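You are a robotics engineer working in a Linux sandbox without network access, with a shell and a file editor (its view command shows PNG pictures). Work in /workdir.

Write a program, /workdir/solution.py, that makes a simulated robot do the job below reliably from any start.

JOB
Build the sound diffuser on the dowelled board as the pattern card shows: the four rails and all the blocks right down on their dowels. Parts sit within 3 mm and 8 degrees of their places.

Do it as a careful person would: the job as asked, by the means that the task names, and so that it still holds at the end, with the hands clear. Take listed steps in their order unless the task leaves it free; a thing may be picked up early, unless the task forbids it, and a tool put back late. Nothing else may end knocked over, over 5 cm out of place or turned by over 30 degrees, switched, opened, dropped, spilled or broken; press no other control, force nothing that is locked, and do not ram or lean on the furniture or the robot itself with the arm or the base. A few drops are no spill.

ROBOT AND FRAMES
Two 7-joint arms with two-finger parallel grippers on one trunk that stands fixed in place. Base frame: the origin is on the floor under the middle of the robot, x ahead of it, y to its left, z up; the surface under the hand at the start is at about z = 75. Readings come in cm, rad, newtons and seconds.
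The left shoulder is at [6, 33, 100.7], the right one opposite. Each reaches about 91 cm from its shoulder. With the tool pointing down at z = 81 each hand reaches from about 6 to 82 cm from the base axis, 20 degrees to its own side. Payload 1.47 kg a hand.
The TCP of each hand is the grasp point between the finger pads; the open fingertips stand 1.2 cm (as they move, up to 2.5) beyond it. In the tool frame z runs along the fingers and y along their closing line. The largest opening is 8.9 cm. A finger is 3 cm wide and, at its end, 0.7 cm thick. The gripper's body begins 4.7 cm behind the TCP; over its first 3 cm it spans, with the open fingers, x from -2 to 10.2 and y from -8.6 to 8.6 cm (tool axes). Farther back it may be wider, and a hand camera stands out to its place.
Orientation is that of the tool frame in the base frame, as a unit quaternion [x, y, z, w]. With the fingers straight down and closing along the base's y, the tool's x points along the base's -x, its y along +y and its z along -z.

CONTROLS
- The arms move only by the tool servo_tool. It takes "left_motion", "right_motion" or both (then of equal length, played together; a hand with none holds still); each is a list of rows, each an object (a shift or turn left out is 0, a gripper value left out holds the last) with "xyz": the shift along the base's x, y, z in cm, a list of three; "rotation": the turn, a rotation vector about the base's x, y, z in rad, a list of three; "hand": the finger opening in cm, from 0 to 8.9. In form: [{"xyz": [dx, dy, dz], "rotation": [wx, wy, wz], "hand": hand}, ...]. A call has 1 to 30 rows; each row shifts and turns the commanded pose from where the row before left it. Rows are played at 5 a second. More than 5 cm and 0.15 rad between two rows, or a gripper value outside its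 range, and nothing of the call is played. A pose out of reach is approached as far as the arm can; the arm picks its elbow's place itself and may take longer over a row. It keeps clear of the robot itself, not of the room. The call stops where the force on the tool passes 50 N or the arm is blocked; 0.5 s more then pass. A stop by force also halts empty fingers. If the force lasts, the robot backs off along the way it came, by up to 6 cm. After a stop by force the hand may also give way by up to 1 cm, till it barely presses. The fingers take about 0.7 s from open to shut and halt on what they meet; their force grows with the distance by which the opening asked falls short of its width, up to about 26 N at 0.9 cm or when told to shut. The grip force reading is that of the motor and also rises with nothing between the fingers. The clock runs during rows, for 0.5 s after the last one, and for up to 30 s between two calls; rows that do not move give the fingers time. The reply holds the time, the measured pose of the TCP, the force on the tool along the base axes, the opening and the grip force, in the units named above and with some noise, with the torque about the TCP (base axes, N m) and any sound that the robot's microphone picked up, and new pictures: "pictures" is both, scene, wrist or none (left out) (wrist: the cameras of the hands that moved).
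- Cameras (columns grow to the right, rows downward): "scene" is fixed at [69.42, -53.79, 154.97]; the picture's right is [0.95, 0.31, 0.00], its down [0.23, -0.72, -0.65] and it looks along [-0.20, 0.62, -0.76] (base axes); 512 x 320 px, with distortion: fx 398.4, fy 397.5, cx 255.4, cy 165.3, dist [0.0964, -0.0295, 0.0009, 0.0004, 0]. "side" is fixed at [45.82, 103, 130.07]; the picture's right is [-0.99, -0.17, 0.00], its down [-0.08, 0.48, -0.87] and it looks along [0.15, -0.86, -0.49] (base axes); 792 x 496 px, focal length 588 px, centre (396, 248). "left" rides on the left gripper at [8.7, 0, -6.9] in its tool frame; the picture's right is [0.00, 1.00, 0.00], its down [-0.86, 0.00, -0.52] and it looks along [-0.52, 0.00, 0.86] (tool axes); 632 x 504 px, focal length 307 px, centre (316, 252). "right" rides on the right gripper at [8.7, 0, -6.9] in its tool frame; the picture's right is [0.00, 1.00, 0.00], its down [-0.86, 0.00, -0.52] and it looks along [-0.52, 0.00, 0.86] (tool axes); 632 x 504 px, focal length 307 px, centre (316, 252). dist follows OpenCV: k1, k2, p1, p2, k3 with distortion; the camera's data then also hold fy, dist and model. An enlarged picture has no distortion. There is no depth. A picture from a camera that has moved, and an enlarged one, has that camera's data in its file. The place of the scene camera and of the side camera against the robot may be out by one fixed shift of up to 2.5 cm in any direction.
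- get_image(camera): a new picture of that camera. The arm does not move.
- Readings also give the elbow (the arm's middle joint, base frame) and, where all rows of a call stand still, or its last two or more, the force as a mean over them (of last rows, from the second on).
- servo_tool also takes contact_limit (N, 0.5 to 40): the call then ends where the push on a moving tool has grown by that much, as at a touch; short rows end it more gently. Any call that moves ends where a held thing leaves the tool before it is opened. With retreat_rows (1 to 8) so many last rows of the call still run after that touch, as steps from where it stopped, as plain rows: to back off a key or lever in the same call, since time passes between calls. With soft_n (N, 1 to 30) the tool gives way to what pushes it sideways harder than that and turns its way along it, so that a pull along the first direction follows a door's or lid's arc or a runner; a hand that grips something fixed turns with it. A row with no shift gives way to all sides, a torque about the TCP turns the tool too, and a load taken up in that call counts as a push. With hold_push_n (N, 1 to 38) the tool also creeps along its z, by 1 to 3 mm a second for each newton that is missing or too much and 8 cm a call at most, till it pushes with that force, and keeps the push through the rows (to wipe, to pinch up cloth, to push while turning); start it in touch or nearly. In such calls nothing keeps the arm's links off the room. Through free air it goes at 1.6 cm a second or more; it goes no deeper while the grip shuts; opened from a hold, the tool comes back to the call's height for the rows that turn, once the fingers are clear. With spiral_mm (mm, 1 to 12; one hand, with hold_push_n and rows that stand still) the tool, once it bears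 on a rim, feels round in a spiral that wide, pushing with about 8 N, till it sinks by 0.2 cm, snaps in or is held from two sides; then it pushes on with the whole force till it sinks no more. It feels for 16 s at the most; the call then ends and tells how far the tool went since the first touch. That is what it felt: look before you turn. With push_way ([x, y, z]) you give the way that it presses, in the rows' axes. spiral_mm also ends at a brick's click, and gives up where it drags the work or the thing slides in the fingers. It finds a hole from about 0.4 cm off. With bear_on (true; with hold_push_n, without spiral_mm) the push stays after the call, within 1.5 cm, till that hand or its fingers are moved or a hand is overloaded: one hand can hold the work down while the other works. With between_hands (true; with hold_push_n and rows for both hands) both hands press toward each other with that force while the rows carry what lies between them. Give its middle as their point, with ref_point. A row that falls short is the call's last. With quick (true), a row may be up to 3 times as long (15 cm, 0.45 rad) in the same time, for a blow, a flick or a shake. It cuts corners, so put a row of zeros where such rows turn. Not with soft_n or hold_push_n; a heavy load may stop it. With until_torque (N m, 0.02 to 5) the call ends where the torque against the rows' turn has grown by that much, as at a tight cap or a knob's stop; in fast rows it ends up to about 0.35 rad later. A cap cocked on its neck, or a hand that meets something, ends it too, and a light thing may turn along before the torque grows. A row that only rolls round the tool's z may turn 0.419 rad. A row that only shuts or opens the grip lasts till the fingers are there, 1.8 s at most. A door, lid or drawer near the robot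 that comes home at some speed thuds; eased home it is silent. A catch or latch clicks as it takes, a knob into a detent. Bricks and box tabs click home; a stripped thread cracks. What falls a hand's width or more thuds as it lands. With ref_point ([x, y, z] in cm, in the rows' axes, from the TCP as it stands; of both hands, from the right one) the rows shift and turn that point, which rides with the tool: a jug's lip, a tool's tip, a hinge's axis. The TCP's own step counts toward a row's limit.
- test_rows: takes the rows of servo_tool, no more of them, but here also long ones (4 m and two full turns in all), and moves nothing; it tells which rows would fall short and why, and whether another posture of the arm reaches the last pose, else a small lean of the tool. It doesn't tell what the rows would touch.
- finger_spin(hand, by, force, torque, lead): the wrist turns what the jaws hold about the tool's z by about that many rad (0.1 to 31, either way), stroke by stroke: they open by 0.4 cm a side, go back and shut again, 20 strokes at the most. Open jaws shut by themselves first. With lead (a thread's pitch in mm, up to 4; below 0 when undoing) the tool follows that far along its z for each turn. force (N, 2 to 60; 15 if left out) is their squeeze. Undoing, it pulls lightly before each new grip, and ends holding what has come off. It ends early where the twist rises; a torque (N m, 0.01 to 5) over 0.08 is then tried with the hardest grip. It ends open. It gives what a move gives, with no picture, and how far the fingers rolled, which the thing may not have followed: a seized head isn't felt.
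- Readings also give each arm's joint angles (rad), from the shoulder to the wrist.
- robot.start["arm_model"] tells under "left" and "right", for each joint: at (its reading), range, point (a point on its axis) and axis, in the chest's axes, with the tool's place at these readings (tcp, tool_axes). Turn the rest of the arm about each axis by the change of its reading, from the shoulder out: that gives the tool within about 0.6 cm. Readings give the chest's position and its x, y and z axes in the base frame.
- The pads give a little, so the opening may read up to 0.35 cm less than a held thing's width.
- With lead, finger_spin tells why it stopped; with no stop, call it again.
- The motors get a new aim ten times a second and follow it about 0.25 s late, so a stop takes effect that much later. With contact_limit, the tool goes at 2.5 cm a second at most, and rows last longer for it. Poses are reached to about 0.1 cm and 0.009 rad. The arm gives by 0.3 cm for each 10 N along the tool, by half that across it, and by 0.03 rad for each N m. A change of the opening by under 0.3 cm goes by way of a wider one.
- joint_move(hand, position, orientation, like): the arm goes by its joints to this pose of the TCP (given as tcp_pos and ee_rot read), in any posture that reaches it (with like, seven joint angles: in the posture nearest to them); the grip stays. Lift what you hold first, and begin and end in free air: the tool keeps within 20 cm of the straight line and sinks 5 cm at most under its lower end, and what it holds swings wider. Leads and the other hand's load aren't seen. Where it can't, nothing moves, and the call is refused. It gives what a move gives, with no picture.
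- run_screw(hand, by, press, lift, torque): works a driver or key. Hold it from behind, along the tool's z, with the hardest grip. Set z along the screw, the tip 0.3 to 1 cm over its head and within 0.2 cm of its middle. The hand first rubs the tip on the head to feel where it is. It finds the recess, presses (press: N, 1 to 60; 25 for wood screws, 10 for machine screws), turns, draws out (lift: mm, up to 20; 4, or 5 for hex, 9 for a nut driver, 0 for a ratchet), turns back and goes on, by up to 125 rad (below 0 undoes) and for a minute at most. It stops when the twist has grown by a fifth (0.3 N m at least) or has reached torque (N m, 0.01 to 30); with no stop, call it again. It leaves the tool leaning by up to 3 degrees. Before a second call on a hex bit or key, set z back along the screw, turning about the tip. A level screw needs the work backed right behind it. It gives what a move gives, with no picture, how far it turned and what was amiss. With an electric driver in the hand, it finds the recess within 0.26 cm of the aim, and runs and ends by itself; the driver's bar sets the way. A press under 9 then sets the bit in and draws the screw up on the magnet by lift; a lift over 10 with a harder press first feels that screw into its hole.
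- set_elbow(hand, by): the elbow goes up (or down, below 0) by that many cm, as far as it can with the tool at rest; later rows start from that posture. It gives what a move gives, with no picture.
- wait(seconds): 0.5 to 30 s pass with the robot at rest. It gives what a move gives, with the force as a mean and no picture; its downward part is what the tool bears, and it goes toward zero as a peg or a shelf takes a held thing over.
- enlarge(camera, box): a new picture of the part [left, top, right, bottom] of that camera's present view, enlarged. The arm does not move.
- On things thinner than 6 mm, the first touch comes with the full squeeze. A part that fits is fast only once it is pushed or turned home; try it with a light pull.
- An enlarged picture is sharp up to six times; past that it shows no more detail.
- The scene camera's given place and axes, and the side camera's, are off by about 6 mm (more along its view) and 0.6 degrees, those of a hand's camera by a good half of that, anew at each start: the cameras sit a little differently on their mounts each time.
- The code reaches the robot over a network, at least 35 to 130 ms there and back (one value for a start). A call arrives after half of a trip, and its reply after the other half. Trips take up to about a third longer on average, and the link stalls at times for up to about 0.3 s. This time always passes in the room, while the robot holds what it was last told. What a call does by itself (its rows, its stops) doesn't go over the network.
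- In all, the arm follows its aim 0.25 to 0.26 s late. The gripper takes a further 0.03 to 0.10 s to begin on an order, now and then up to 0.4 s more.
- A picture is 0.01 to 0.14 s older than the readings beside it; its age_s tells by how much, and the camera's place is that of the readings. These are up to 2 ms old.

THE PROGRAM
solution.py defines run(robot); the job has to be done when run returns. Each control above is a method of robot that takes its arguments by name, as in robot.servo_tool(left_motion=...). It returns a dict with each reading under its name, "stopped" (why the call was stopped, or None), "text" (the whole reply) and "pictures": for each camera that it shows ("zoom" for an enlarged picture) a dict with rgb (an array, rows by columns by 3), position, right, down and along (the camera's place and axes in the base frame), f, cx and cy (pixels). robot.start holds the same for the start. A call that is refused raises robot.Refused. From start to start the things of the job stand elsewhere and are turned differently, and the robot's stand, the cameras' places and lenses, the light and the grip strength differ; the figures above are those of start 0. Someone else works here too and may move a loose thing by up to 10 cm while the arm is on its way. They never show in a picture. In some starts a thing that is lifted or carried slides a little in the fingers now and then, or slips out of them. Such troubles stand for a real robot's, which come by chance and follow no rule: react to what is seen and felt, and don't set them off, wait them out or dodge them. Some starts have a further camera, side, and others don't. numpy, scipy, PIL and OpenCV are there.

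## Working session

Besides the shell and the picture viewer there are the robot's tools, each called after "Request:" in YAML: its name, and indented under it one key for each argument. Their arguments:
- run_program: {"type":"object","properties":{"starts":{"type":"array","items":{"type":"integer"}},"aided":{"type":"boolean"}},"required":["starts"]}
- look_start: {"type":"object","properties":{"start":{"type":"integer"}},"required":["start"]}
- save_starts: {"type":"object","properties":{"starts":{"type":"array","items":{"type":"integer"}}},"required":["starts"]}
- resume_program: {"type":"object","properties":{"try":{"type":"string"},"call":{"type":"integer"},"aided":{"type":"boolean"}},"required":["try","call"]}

Start 0 reads:
time: 0.0
left_tcp_pos: [43.21, 16.62, 99.54]
left_ee_rot: [0.0, 1.0, 0.0, 0.0]
left_force: [-0.2, 0.3, -0.2]
left_wrist_torque: [0.01, 0.02, 0.0]
left_opening: 8.86
left_grip_force: 0.0
left_joint angles: [0.682, -0.236, -0.244, 2.199, -0.061, 1.173, -2.674]
left_elbow: [5.18, 35.3, 130.23]
right_tcp_pos: [41.88, -19.72, 107.16]
right_ee_rot: [0.0, 1.0, 0.0, 0.0]
right_force: [-0.5, 0.3, 0.4]
right_wrist_torque: [0.0, 0.02, 0.0]
right_opening: 8.9
right_grip_force: 0.2
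right_joint angles: [1.414, -0.532, -0.812, 2.054, -0.38, 1.478, -2.429]
right_elbow: [7.81, -44.97, 127.73]
chest position: [-0.0, 0.01, 100.69]
chest axes: [[1.0, -0.0002, 0.0], [0.0002, 1.0, 0.0], [0.0, 0.0, 1.0]]
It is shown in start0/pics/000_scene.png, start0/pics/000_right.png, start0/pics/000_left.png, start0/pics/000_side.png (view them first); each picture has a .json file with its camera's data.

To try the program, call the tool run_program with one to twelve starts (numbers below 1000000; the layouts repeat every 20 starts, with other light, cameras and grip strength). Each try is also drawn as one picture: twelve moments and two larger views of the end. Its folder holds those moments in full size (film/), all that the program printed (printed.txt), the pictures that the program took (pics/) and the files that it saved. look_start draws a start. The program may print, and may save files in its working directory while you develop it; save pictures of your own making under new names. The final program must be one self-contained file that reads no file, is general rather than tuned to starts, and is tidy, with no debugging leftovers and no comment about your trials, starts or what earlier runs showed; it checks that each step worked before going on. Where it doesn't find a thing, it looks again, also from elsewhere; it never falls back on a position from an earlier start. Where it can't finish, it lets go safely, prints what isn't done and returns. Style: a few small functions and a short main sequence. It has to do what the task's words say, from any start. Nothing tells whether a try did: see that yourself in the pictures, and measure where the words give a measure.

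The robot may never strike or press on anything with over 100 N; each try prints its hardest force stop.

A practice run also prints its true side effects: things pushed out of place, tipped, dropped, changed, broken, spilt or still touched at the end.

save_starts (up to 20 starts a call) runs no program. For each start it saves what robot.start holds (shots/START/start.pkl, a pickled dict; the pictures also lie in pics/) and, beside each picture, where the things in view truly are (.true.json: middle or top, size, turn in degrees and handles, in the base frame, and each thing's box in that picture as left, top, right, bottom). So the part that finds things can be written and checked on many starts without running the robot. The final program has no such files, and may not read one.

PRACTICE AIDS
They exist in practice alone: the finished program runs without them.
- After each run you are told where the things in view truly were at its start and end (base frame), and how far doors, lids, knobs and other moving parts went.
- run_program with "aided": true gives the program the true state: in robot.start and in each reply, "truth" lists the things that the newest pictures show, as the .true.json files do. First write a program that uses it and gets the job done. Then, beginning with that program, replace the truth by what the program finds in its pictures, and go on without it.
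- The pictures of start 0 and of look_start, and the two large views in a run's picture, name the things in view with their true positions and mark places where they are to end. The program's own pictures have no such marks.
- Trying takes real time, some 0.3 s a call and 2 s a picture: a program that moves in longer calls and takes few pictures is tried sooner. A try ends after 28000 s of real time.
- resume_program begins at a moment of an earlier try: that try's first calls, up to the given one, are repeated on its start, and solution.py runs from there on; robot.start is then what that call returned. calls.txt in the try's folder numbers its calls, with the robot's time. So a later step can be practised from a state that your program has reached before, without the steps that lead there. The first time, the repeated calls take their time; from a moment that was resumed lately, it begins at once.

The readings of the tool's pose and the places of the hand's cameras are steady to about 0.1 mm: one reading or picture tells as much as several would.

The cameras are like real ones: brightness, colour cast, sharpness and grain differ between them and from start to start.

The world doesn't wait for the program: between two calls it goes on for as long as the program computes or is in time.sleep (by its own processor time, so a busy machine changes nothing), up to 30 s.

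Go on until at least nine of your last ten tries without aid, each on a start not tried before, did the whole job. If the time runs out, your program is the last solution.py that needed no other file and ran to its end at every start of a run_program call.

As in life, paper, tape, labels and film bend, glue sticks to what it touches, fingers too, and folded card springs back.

```bash
cd /workdir; ls -laR . | head -50; cat start0/pics/*.json | head -200; nproc; free -g; python3 -V
```

```text
.:
total 16
drwxr-xr-x  4 agent agent 4096 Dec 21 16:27 .
drwxr-xr-x 22 root  root  4096 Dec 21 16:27 ..
drwxr-xr-x  2 agent agent 4096 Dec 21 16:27 pics
drwxr-xr-x  3 agent agent 4096 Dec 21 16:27 start0

./pics:
total 8
drwxr-xr-x 2 agent agent 4096 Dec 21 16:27 .
drwxr-xr-x 4 agent agent 4096 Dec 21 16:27 ..

./start0:
total 12
drwxr-xr-x 3 agent agent 4096 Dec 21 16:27 .
drwxr-xr-x 4 agent agent 4096 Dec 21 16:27 ..
drwxr-xr-x 2 agent agent 4096 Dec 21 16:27 pics

./start0/pics:
total 1544
drwxr-xr-x 2 agent agent   4096 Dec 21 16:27 .
drwxr-xr-x 3 agent agent   4096 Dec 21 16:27 ..
-rw-r--r-- 1 agent agent    193 Jan  1  1970 000_left.json
-rw-r--r-- 1 agent agent 396609 Jan  1  1970 000_left.png
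-rw-r--r-- 1 agent agent    196 Jan  1  1970 000_right.json
-rw-r--r-- 1 agent agent 373912 Jan  1  1970 000_right.png
-rw-r--r-- 1 agent agent    274 Jan  1  1970 000_scene.json
-rw-r--r-- 1 agent agent 245061 Jan  1  1970 000_scene.png
-rw-r--r-- 1 agent agent    196 Jan  1  1970 000_side.json
-rw-r--r-- 1 agent agent 536424 Jan  1  1970 000_side.png
{"position": [34.47, 16.58, 106.52], "right": [-0.0003, 1.0, 0.0002], "down": [0.8551, 0.0001, 0.5185], "along": [0.5185, 0.0003, -0.8551], "f": 306.9, "cx": 316.0, "cy": 252.0, "age_s": 0.027}{"position": [33.18, -19.71, 114.09], "right": [-0.0002, 1.0, -0.0003], "down": [0.8547, 0.0003, 0.5191], "along": [0.5191, -0.0001, -0.8547], "f": 306.9, "cx": 316.0, "cy": 252.0, "age_s": 0.046}{"position": [69.42, -53.79, 154.97], "right": [0.9516, 0.3075, 0.0], "down": [0.2328, -0.7204, -0.6533], "along": [-0.2009, 0.6217, -0.7571], "f": 398.4, "cx": 255.4, "cy": 165.3, "fy": 397.5, "dist": [0.0964, -0.0295, 0.0009, 0.0004, 0], "model": "radial", "age_s": 0.017}{"position": [45.82, 103.0, 130.07], "right": [-0.9853, -0.1711, 0.0], "down": [-0.0842, 0.4848, -0.8706], "along": [0.1489, -0.8577, -0.492], "f": 588.2, "cx": 396.0, "cy": 248.0, "age_s": 0.048}2
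               total        used        free      shared  buff/cache   available
Mem:               3           0           3           0           0           3
Swap:              0           0           0
Python 3.13.15
```

View /workdir/start0/pics/000_scene.png

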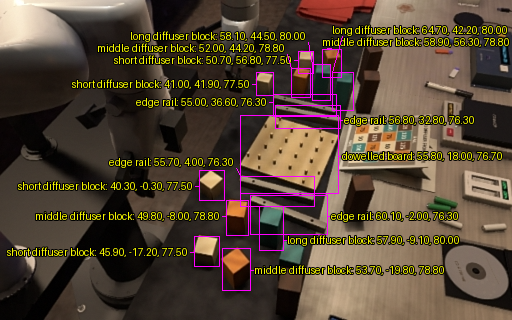

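View /workdir/start0/pics/000_right.png

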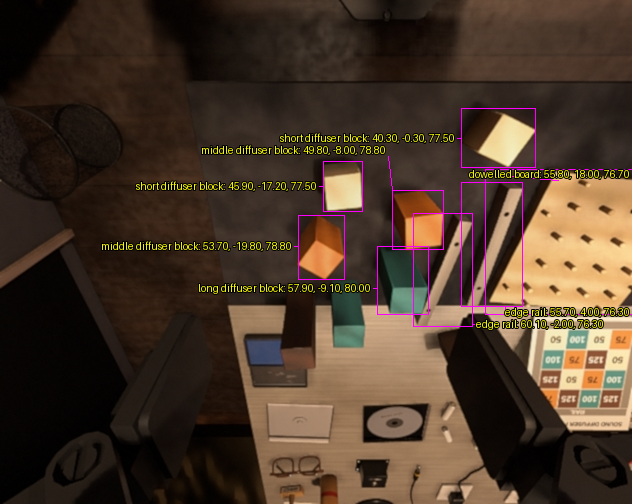

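View /workdir/start0/pics/000_left.png

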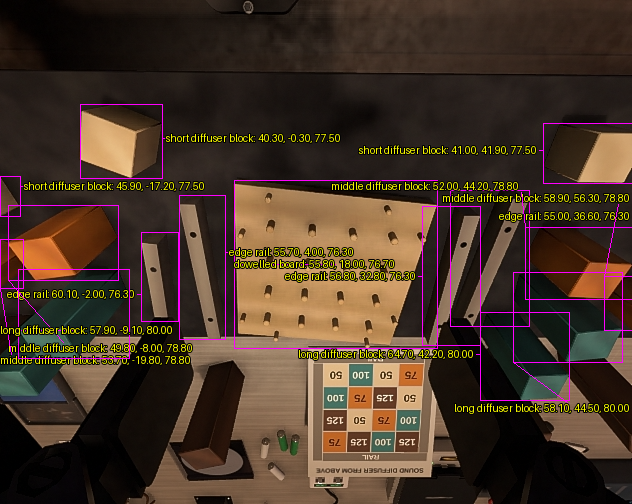

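View /workdir/start0/pics/000_side.png

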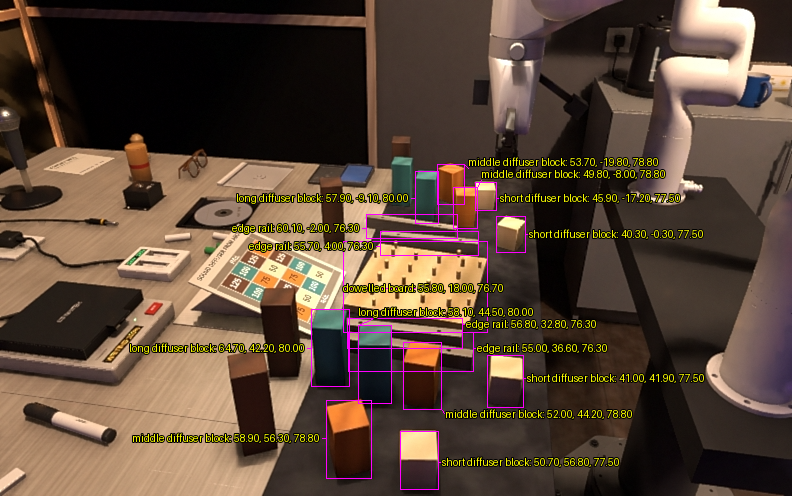

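Request:
save_starts:
  starts: [0,1,2,3,4,5,6,7,8,9,10,11,12,13,14,15,16,17,18,19]

```text
shots/0: start.pkl, pics/000_scene.true.json, pics/000_right.true.json, pics/000_left.true.json, pics/000_side.true.json
shots/1: start.pkl, pics/000_scene.true.json, pics/000_right.true.json, pics/000_left.true.json, pics/000_side.true.json
shots/2: start.pkl, pics/000_scene.true.json, pics/000_right.true.json, pics/000_left.true.json, pics/000_side.true.json
shots/3: start.pkl, pics/000_scene.true.json, pics/000_right.true.json, pics/000_left.true.json, pics/000_side.true.json
shots/4: start.pkl, pics/000_scene.true.json, pics/000_right.true.json, pics/000_left.true.json, pics/000_side.true.json
shots/5: start.pkl, pics/000_scene.true.json, pics/000_right.true.json, pics/000_left.true.json, pics/000_side.true.json
shots/6: start.pkl, pics/000_scene.true.json, pics/000_right.true.json, pics/000_left.true.json, pics/000_side.true.json
shots/7: start.pkl, pics/000_scene.true.json, pics/000_right.true.json, pics/000_left.true.json, pics/000_side.true.json
shots/8: start.pkl, pics/000_scene.true.json, pics/000_right.true.json, pics/000_left.true.json, pics/000_side.true.json
shots/9: start.pkl, pics/000_scene.true.json, pics/000_right.true.json, pics/000_left.true.json, pics/000_side.true.json
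shots/10: start.pkl, pics/000_scene.true.json, pics/000_right.true.json, pics/000_left.true.json, pics/000_side.true.json
shots/11: start.pkl, pics/000_scene.true.json, pics/000_right.true.json, pics/000_left.true.json, pics/000_side.true.json
shots/12: start.pkl, pics/000_scene.true.json, pics/000_right.true.json, pics/000_left.true.json, pics/000_side.true.json
shots/13: start.pkl, pics/000_scene.true.json, pics/000_right.true.json, pics/000_left.true.json, pics/000_side.true.json
shots/14: start.pkl, pics/000_scene.true.json, pics/000_right.true.json, pics/000_left.true.json, pics/000_side.true.json
shots/15: start.pkl, pics/000_scene.true.json, pics/000_right.true.json, pics/000_left.true.json, pics/000_side.true.json
shots/16: start.pkl, pics/000_scene.true.json, pics/000_right.true.json, pics/000_left.true.json, pics/000_side.true.json
shots/17: start.pkl, pics/000_scene.true.json, pics/000_right.true.json, pics/000_left.true.json, pics/000_side.true.json
shots/18: start.pkl, pics/000_scene.true.json, pics/000_right.true.json, pics/000_left.true.json, pics/000_side.true.json
shots/19: start.pkl, pics/000_scene.true.json, pics/000_right.true.json, pics/000_left.true.json, pics/000_side.true.json
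```

```bash
cd /workdir; ls -R shots/0; cat shots/0/pics/000_scene.true.json; echo; python3 -c "
import pickle
d=pickle.load(open('shots/0/start.pkl','rb'))
for k,v in d.items():
    if k=='pictures':
        for c,p in v.items(): print(c,{a:(b if a!='rgb' else b.shape) for a,b in p.items()})
    else: print(k,':',v)
"
```

```text
shots/0:
pics
start.pkl

shots/0/pics:
000_left.json
000_left.png
000_left.true.json
000_right.json
000_right.png
000_right.true.json
000_scene.json
000_scene.png
000_scene.true.json
000_side.json
000_side.png
000_side.true.json
{"time_s": 0.0, "things": [{"name": "dowelled board", "centre": [55.8, 18.0, 76.7], "size": [20.6, 20.6, 3.5], "yaw": -96.0, "tilt": 0, "foot_top_z": [75.0, 78.5], "box": [240, 115, 338, 193]}, {"name": "edge rail", "centre": [55.0, 36.6, 76.3], "size": [18.8, 1.6, 2.6], "yaw": -3.0, "tilt": 0, "foot_top_z": [75.0, 77.6], "box": [273, 94, 336, 116]}, {"name": "edge rail", "centre": [56.8, 32.8, 76.3], "size": [18.8, 1.6, 2.6], "yaw": 0.0, "tilt": 0, "foot_top_z": [75.0, 77.6], "box": [275, 105, 340, 128]}, {"name": "edge rail", "centre": [55.7, 4.0, 76.3], "size": [18.8, 1.6, 2.6], "yaw": -1.0, "tilt": 0, "foot_top_z": [75.0, 77.6], "box": [240, 176, 314, 206]}, {"name": "edge rail", "centre": [60.1, -2.0, 76.3], "size": [18.8, 1.6, 2.6], "yaw": -7.0, "tilt": 0, "foot_top_z": [75.0, 77.6], "box": [250, 195, 327, 234]}, {"name": "short diffuser block", "centre": [50.7, 56.8, 77.5], "size": [4.1, 4.1, 5.0], "yaw": -81.0, "tilt": 0, "foot_top_z": [75.0, 80.0], "box": [298, 51, 313, 73]}, {"name": "short diffuser block", "centre": [41.0, 41.9, 77.5], "size": [4.1, 4.1, 5.0], "yaw": -90.0, "tilt": 0, "foot_top_z": [75.0, 80.0], "box": [256, 72, 273, 95]}, {"name": "short diffuser block", "centre": [40.3, -0.3, 77.5], "size":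 [4.1, 4.1, 5.0], "yaw": -112.0, "tilt": 0, "foot_top_z": [75.0, 80.0], "box": [199, 170, 224, 200]}, {"name": "short diffuser block", "centre": [45.9, -17.2, 77.5], "size": [4.1, 4.1, 5.0], "yaw": -83.0, "tilt": 0, "foot_top_z": [75.0, 80.0], "box": [194, 236, 219, 266]}, {"name": "middle diffuser block", "centre": [58.9, 56.3, 78.8], "size": [4.1, 4.1, 7.5], "yaw": -64.0, "tilt": 0, "foot_top_z": [75.0, 82.5], "box": [322, 49, 341, 77]}, {"name": "middle diffuser block", "centre": [52.0, 44.2, 78.8], "size": [4.1, 4.1, 7.5], "yaw": -93.0, "tilt": 0, "foot_top_z": [75.0, 82.5], "box": [291, 68, 310, 97]}, {"name": "middle diffuser block", "centre": [49.8, -8.0, 78.8], "size": [4.1, 4.1, 7.5], "yaw": -81.0, "tilt": 0, "foot_top_z": [75.0, 82.5], "box": [226, 200, 248, 235]}, {"name": "middle diffuser block", "centre": [53.7, -19.8, 78.8], "size": [4.1, 4.1, 7.5], "yaw": -124.0, "tilt": 0, "foot_top_z": [75.0, 82.5], "box": [222, 248, 250, 290]}, {"name": "long diffuser block", "centre": [64.7, 42.2, 80.0], "size": [4.1, 4.1, 10.0], "yaw": -85.0, "tilt": 0, "foot_top_z": [75.0, 85.0], "box": [332, 72, 353, 110]}, {"name": "long diffuser block", "centre": [58.1, 44.5, 80.0], "size": [4.1, 4.1, 10.0], "yaw": -81.0, "tilt": 0, "foot_top_z": [75.0, 85.0], "box": [312, 64, 330, 100]}, {"name": "long diffuser block", "centre": [57.9, -9.1, 80.0], "size": [4.1, 4.1, 10.0], "yaw": -89.0, "tilt": 0, "foot_top_z": [75.0, 85.0], "box": [259, 206, 283, 250]}]}
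stopped : None
text : time: 0.0
left_tcp_pos: [43.21, 16.62, 99.54]
left_ee_rot: [0.0, 1.0, 0.0, 0.0]
left_force: [-0.2, 0.3, -0.2]
left_wrist_torque: [0.01, 0.02, 0.0]
left_opening: 8.86
left_grip_force: 0.0
left_joint angles: [0.682, -0.236, -0.244, 2.199, -0.061, 1.173, -2.674]
left_elbow: [5.18, 35.3, 130.23]
right_tcp_pos: [41.88, -19.72, 107.16]
right_ee_rot: [0.0, 1.0, 0.0, 0.0]
right_force: [-0.5, 0.3, 0.4]
right_wrist_torque: [0.0, 0.02, 0.0]
right_opening: 8.9
right_grip_force: 0.2
right_joint angles: [1.414, -0.532, -0.812, 2.054, -0.38, 1.478, -2.429]
right_elbow: [7.81, -44.97, 127.73]
chest position: [-0.0, 0.01, 100.69]
chest axes: [[1.0, -0.0002, 0.0], [0.0002, 1.0, 0.0], [0.0, 0.0, 1.0]]
time : 0.0
left_tcp_pos : [43.21, 16.62, 99.54]
left_ee_rot : [0.0, 1.0, 0.0, 0.0]
left_force : [-0.2, 0.3, -0.2]
left_wrist_torque : [0.01, 0.02, 0.0]
left_opening : 8.86
left_grip_force : 0.0
left_joint angles : [0.682, -0.236, -0.244, 2.199, -0.061, 1.173, -2.674]
left_elbow : [5.18, 35.3, 130.23]
right_tcp_pos : [41.88, -19.72, 107.16]
right_ee_rot : [0.0, 1.0, 0.0, 0.0]
right_force : [-0.5, 0.3, 0.4]
right_wrist_torque : [0.0, 0.02, 0.0]
right_opening : 8.9
right_grip_force : 0.2
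right_joint angles : [1.414, -0.532, -0.812, 2.054, -0.38, 1.478, -2.429]
right_elbow : [7.81, -44.97, 127.73]
chest position : [-0.0, 0.01, 100.69]
chest axes : [[1.0, -0.0002, 0.0], [0.0002, 1.0, 0.0], [0.0, 0.0, 1.0]]
scene {'position': array([ 69.42, -53.79, 154.97]), 'right': array([0.9516, 0.3075, 0.    ]), 'down': array([ 0.2328, -0.7204, -0.6533]), 'along': array([-0.2009,  0.6217, -0.7571]), 'f': 398.4, 'cx': 255.4, 'cy': 165.3, 'fy': 397.5, 'dist': array([ 0.0964, -0.0295,  0.0009,  0.0004,  0.    ]), 'model': 'radial', 'age_s': 0.017, 'rgb': (320, 512, 3)}
right {'position': array([ 33.18, -19.71, 114.09]), 'right': array([-2.e-04,  1.e+00, -3.e-04]), 'down': array([8.547e-01, 3.000e-04, 5.191e-01]), 'along': array([ 5.191e-01, -1.000e-04, -8.547e-01]), 'f': 306.9, 'cx': 316.0, 'cy': 252.0, 'age_s': 0.046, 'rgb': (504, 632, 3)}
left {'position': array([ 34.47,  16.58, 106.52]), 'right': array([-3.e-04,  1.e+00,  2.e-04]), 'down': array([8.551e-01, 1.000e-04, 5.185e-01]), 'along': array([ 5.185e-01,  3.000e-04, -8.551e-01]), 'f': 306.9, 'cx': 316.0, 'cy': 252.0, 'age_s': 0.027, 'rgb': (504, 632, 3)}
side {'position': array([ 45.82, 103.  , 130.07]), 'right': array([-0.9853, -0.1711,  0.    ]), 'down': array([-0.0842,  0.4848, -0.8706]), 'along': array([ 0.1489, -0.8577, -0.492 ]), 'f': 588.2, 'cx': 396.0, 'cy': 248.0, 'age_s': 0.048, 'rgb': (496, 792, 3)}
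arm_model : {'left': {'at': [0.68173, -0.23632, -0.24504, 2.19911, -0.06178, 1.17269, -2.67472], 'range': [[-3.05433, 3.05433], [-2.02458, 2.05949], [-3.05433, 3.05433], [-0.05236, 3.15905], [-3.05433, 3.05433], [-1.65806, 3.10669], [-3.05433, 3.05433]], 'point': [[6.0, 33.0, 0.0], [6.0, 33.0, 0.0], [0.67, 37.32, 28.49], [5.32, 35.19, 29.68], [36.4, 20.05, 23.53], [36.4, 20.05, 23.53], [43.19, 16.63, 13.83]], 'axis': [[0.0, 0.0, -1.0], [0.6301, 0.7765, 0.0], [0.1818, -0.1475, -0.9722], [0.4281, 0.9019, -0.0568], [-0.8231, 0.4151, 0.3877], [0.4503, 0.8929, 0.0001], [0.0, -0.0001, 1.0]], 'slides': [False, False, False, False, False, False, False], 'tcp': [43.19, 16.63, -1.15], 'tool_axes': [[-1.0, 0.0002, 0.0], [0.0002, 1.0, 0.0], [0.0, 0.0001, -1.0]]}, 'right': {'at': [1.41284, -0.5325, -0.81175, 2.05478, -0.37961, 1.47882, -2.42897], 'range': [[-3.05433, 3.05433], [-2.02458, 2.05949], [-3.05433, 3.05433], [-0.05236, 3.15905], [-3.05433, 3.05433], [-1.65806, 3.10669], [-3.05433, 3.05433]], 'point': [[6.0, -33.0, 0.0], [6.0, -33.0, 0.0], [3.66, -47.69, 25.24], [7.91, -45.22, 27.08], [36.1, -24.67, 31.11], [36.1, -24.67, 31.11], [41.86, -19.71, 21.42]], 'axis': [[0.0, 0.0, 1.0], [-0.9876, 0.1572, 0.0], [-0.0798, -0.5014, 0.8615], [-0.5814, 0.7254, 0.3684], [0.7539, 0.6507, -0.0915], [-0.6534, 0.757, -0.0008], [0.0008, -0.0003, -1.0]], 'slides': [False, False, False, False, False, False, False], 'tcp': [41.88, -19.71, 6.44], 'tool_axes': [[-1.0, 0.0005, -0.0008], [0.0005, 1.0, -0.0003], [0.0008, -0.0003, -1.0]]}}
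```

```bash
cd /workdir; cat > dump.py <<'E'
import json,glob,pickle
for s in range(20):
    seen={}
    for f in glob.glob(f'shots/{s}/pics/*.true.json'):
        for t in json.load(open(f))['things']:
            seen[(t['name'],tuple(t['centre']))]=t
    d=pickle.load(open(f'shots/{s}/start.pkl','rb'))
    print('---',s,d['left_tcp_pos'],d['right_tcp_pos'],d['left_ee_rot'],d['right_ee_rot'],[k for k in ('scene','side','left','right') if k in d], d['scene']['position'], d['left']['f'],d['left']['rgb'].shape,d['left'].get('dist'), d['chest position'])
    for k,t in sorted(seen.items()):
        print('   ',t['name'],t['centre'],t['size'],t['yaw'],t['tilt'],t['foot_top_z'])
E
python3 dump.py > dump.txt; grep -E -- '---|board' dump.txt; grep -v -E 'board|rail|short|middle|long d|---' dump.txt | head
```

```text
Traceback (most recent call last):
  File "/workdir/dump.py", line 8, in <module>
    print('---',s,d['left_tcp_pos'],d['right_tcp_pos'],d['left_ee_rot'],d['right_ee_rot'],[k for k in ('scene','side','left','right') if k in d], d['scene']['position'], d['left']['f'],d['left']['rgb'].shape,d['left'].get('dist'), d['chest position'])
                                                                                                                                                  ~^^^^^^^^^
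KeyError: 'scene'
```

```bash
cd /workdir; python3 -c "
from PIL import Image
import pickle
for g in range(4):
    im=Image.new('RGB',(632*3,504*2))
    for k in range(5):
        d=pickle.load(open(f'shots/{g*5+k}/start.pkl','rb'))
        im.paste(Image.fromarray(d['left']['rgb']),(632*(k%3),504*(k//3)))
    im.save(f'pics/m_left{g}.png')
im=Image.new('RGB',(512*4,320*5))
for k in range(20):
    d=pickle.load(open(f'shots/{k}/start.pkl','rb'))
    im.paste(Image.fromarray(d['scene']['rgb']).resize((512,320)),(512*(k%4),320*(k//4)))
im.save('pics/m_scene.png')
"
```

```text
Traceback (most recent call last):
  File "<string>", line 8, in <module>
    im.paste(Image.fromarray(d['left']['rgb']),(632*(k%3),504*(k//3)))
                             ~^^^^^^^^
KeyError: 'left'
```

View /workdir/pics/m_scene.png

```text
The path /workdir/pics/m_scene.png does not exist. Please provide a valid path.
```

View /workdir/pics/m_left0.png

```text
The path /workdir/pics/m_left0.png does not exist. Please provide a valid path.
```

```bash
cd /workdir; cat > dump.py <<'E'
import json,glob,pickle
for s in range(20):
    seen={}
    for f in glob.glob(f'shots/{s}/pics/*.true.json'):
        for t in json.load(open(f))['things']:
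            seen[(t['name'],tuple(t['centre']))]=t
    d=pickle.load(open(f'shots/{s}/start.pkl','rb')); P=d['pictures']
    print('---',s,d['left_tcp_pos'],d['right_tcp_pos'],d['left_ee_rot'],[k for k in P], P['scene']['position'], P['left']['f'],P['left']['rgb'].shape,P['left'].get('dist'), d['chest position'])
    for k,t in sorted(seen.items()):
        print('   ',t['name'],t['centre'],t['size'],t['yaw'],t['tilt'],t['foot_top_z'])
E
python3 dump.py > dump.txt; grep -E -- '---|board' dump.txt; grep -v -E 'board|rail|short|middle|long d|---' dump.txt | head
python3 -c "
from PIL import Image
import pickle
for g in range(4):
    im=Image.new('RGB',(632*3,504*2))
    for k in range(5):
        d=pickle.load(open(f'shots/{g*5+k}/start.pkl','rb'))['pictures']
        im.paste(Image.fromarray(d['left']['rgb']),(632*(k%3),504*(k//3)))
    im.save(f'pics/m_left{g}.png')
im=Image.new('RGB',(512*4,320*5))
for k in range(20):
    d=pickle.load(open(f'shots/{k}/start.pkl','rb'))['pictures']
    im.paste(Image.fromarray(d['scene']['rgb']).resize((512,320)),(512*(k%4),320*(k//4)))
im.save('pics/m_scene.png')
"
```

```text
--- 0 [43.21, 16.62, 99.54] [41.88, -19.72, 107.16] [0.0, 1.0, 0.0, 0.0] ['scene', 'right', 'left', 'side'] [ 69.42 -53.79 154.97] 306.9 (504, 632, 3) None [-0.0, 0.01, 100.69]
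    dowelled board [55.8, 18.0, 76.7] [20.6, 20.6, 3.5] -96.0 0 [75.0, 78.5]
--- 1 [44.43, 23.41, 109.95] [37.46, -11.4, 106.6] [0.0, 1.0, 0.0, 0.0] ['scene', 'right', 'left', 'side'] [ 70.98  94.74 152.76] 306.9 (504, 632, 3) None [0.01, 0.01, 100.71]
    dowelled board [49.9, 22.8, 76.7] [20.6, 20.6, 3.5] -100.0 0 [75.0, 78.5]
--- 2 [46.18, 3.36, 101.38] [42.64, -38.65, 102.2] [0.0, 1.0, 0.0, 0.001] ['scene', 'right', 'left', 'side'] [ 82.94 -58.68 153.47] 306.9 (504, 632, 3) None [-0.0, 0.01, 100.71]
    dowelled board [53.6, 8.5, 76.7] [20.6, 20.6, 3.5] -86.0 0 [75.0, 78.5]
--- 3 [35.88, 15.68, 109.6] [42.12, -19.2, 104.53] [0.0, 1.0, 0.0, 0.0] ['scene', 'right', 'left', 'side'] [ 69.66 -55.02 147.25] 306.9 (504, 632, 3) None [-0.01, 0.01, 100.7]
    dowelled board [54.9, 24.7, 76.7] [20.6, 20.6, 3.5] -88.0 0 [75.0, 78.5]
--- 4 [42.7, 17.86, 105.01] [49.73, -29.47, 99.21] [0.0, 1.0, 0.0, 0.0] ['scene', 'right', 'left', 'side'] [ 64.   127.26 158.09] 306.9 (504, 632, 3) None [0.01, 0.02, 100.69]
    dowelled board [50.0, 17.3, 76.7] [20.6, 20.6, 3.5] -89.0 0 [75.0, 78.5]
--- 5 [43.06, 16.91, 104.08] [43.04, -16.97, 100.3] [0.0, 1.0, 0.0, 0.0] ['scene', 'right', 'left', 'side'] [ 64.85  96.03 143.49] 306.9 (504, 632, 3) None [-0.01, 0.01, 100.7]
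    dowelled board [55.0, 23.9, 76.7] [20.6, 20.6, 3.5] -84.0 0 [75.0, 78.5]
--- 6 [38.41, 7.61, 109.1] [41.12, -21.23, 104.11] [0.0, 1.0, 0.0, 0.0] ['scene', 'right', 'left', 'side'] [ 54.81  98.61 140.89] 306.9 (504, 632, 3) None [-0.0, -0.0, 100.72]
    dowelled board [41.1, 17.6, 76.7] [20.6, 20.6, 3.5] -96.0 0 [75.0, 78.5]
--- 7 [45.65, 7.63, 103.62] [40.87, -21.71, 110.08] [0.0, 1.0, 0.0, 0.0] ['scene', 'right', 'left', 'side'] [105.36 -38.22 197.62] 306.9 (504, 632, 3) None [-0.02, 0.01, 100.69]
    dowelled board [45.1, 11.4, 76.7] [20.6, 20.6, 3.5] -91.0 0 [75.0, 78.5]
--- 8 [45.07, 10.4, 103.4] [43.08, -27.82, 105.45] [0.0, 1.0, 0.0, 0.0] ['scene', 'right', 'left', 'side'] [ 83.5   71.26 166.74] 306.9 (504, 632, 3) None [0.0, 0.0, 100.69]
    dowelled board [49.4, 19.4, 76.7] [20.6, 20.6, 3.5] -90.0 0 [75.0, 78.5]
--- 9 [36.96, 12.98, 109.04] [51.36, -32.28, 99.26] [0.0, 1.0, 0.0, 0.0] ['scene', 'right', 'left', 'side'] [ 20.04  87.92 137.05] 306.9 (504, 632, 3) None [-0.0, 0.0, 100.68]
    dowelled board [47.7, 18.9, 76.7] [20.6, 20.6, 3.5] -94.0 0 [75.0, 78.5]
--- 10 [39.94, 23.35, 108.14] [45.42, -8.92, 102.17] [0.0, 1.0, 0.0, 0.001] ['scene', 'right', 'left', 'side'] [ 79.49  68.77 169.93] 306.9 (504, 632, 3) None [0.0, 0.0, 100.7]
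    dowelled board [48.7, 29.4, 76.7] [20.6, 20.6, 3.5] -1.0 0 [75.0, 78.5]
--- 11 [51.8, 8.07, 99.32] [38.5, -25.7, 110.1] [0.0, 1.0, 0.001, 0.001] ['scene', 'right', 'left', 'side'] [105.35 -47.96 193.66] 306.9 (504, 632, 3) None [-0.01, 0.01, 100.7]
    dowelled board [51.5, 13.0, 76.7] [20.6, 20.6, 3.5] -90.0 0 [75.0, 78.5]
--- 12 [41.18, 21.14, 107.46] [37.94, -9.7, 110.03] [0.0, 1.0, 0.0, 0.001] ['scene', 'right', 'left', 'side'] [ 95.74 -30.74 155.16] 306.9 (504, 632, 3) None [-0.0, -0.01, 100.7]
    dowelled board [45.5, 28.9, 76.7] [20.6, 20.6, 3.5] -91.0 0 [75.0, 78.5]
--- 13 [38.93, 4.01, 110.07] [38.21, -26.13, 110.1] [0.0, 1.0, 0.0, 0.0] ['scene', 'right', 'left', 'side'] [ -0.24  68.85 137.57] 306.9 (504, 632, 3) None [-0.01, -0.0, 100.69]
    dowelled board [52.1, 9.3, 76.7] [20.6, 20.6, 3.5] -89.0 0 [75.0, 78.5]
--- 14 [44.04, 14.27, 105.08] [36.3, -14.68, 110.07] [0.0, 1.0, 0.0, 0.0] ['scene', 'right', 'left', 'side'] [116.25  -6.14 155.56] 306.9 (504, 632, 3) None [-0.01, -0.01, 100.7]
    dowelled board [44.6, 18.8, 76.7] [20.6, 20.6, 3.5] -84.0 0 [75.0, 78.5]
--- 15 [35.15, 17.22, 109.5] [40.97, -21.53, 106.64] [0.0, 1.0, 0.0, 0.0] ['scene', 'right', 'left', 'side'] [ 89.85  83.41 154.51] 306.9 (504, 632, 3) None [0.0, 0.0, 100.7]
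    dowelled board [53.6, 22.3, 76.7] [20.6, 20.6, 3.5] -7.0 0 [75.0, 78.5]
--- 16 [43.61, 15.49, 103.78] [41.36, -20.76, 103.18] [0.0, 1.0, 0.0, 0.0] ['scene', 'right', 'left', 'side'] [ 91.55 -32.53 160.87] 306.9 (504, 632, 3) None [0.02, 0.01, 100.71]
    dowelled board [49.4, 17.6, 76.7] [20.6, 20.6, 3.5] -97.0 0 [75.0, 78.5]
--- 17 [47.09, 19.47, 99.38] [44.63, -12.22, 105.42] [0.0, 1.0, 0.0, 0.0] ['scene', 'right', 'left', 'side'] [ 86.9  -52.25 141.86] 306.9 (504, 632, 3) None [-0.0, 0.0, 100.71]
    dowelled board [48.7, 29.6, 76.7] [20.6, 20.6, 3.5] -91.0 0 [75.0, 78.5]
--- 18 [38.67, 6.16, 108.2] [47.98, -38.37, 101.8] [0.0, 1.0, -0.001, 0.001] ['scene', 'right', 'left', 'side'] [ 22.19  73.82 149.42] 306.9 (504, 632, 3) None [0.01, 0.02, 100.7]
    dowelled board [41.8, 13.7, 76.7] [20.6, 20.6, 3.5] -93.0 0 [75.0, 78.5]
--- 19 [44.34, 13.25, 101.82] [37.15, -27.59, 110.09] [0.0, 1.0, 0.0, 0.0] ['scene', 'right', 'left', 'side'] [ 64.31 -56.06 150.03] 306.9 (504, 632, 3) None [-0.01, -0.01, 100.69]
    dowelled board [44.3, 13.2, 76.7] [20.6, 20.6, 3.5] -96.0 0 [75.0, 78.5]
```

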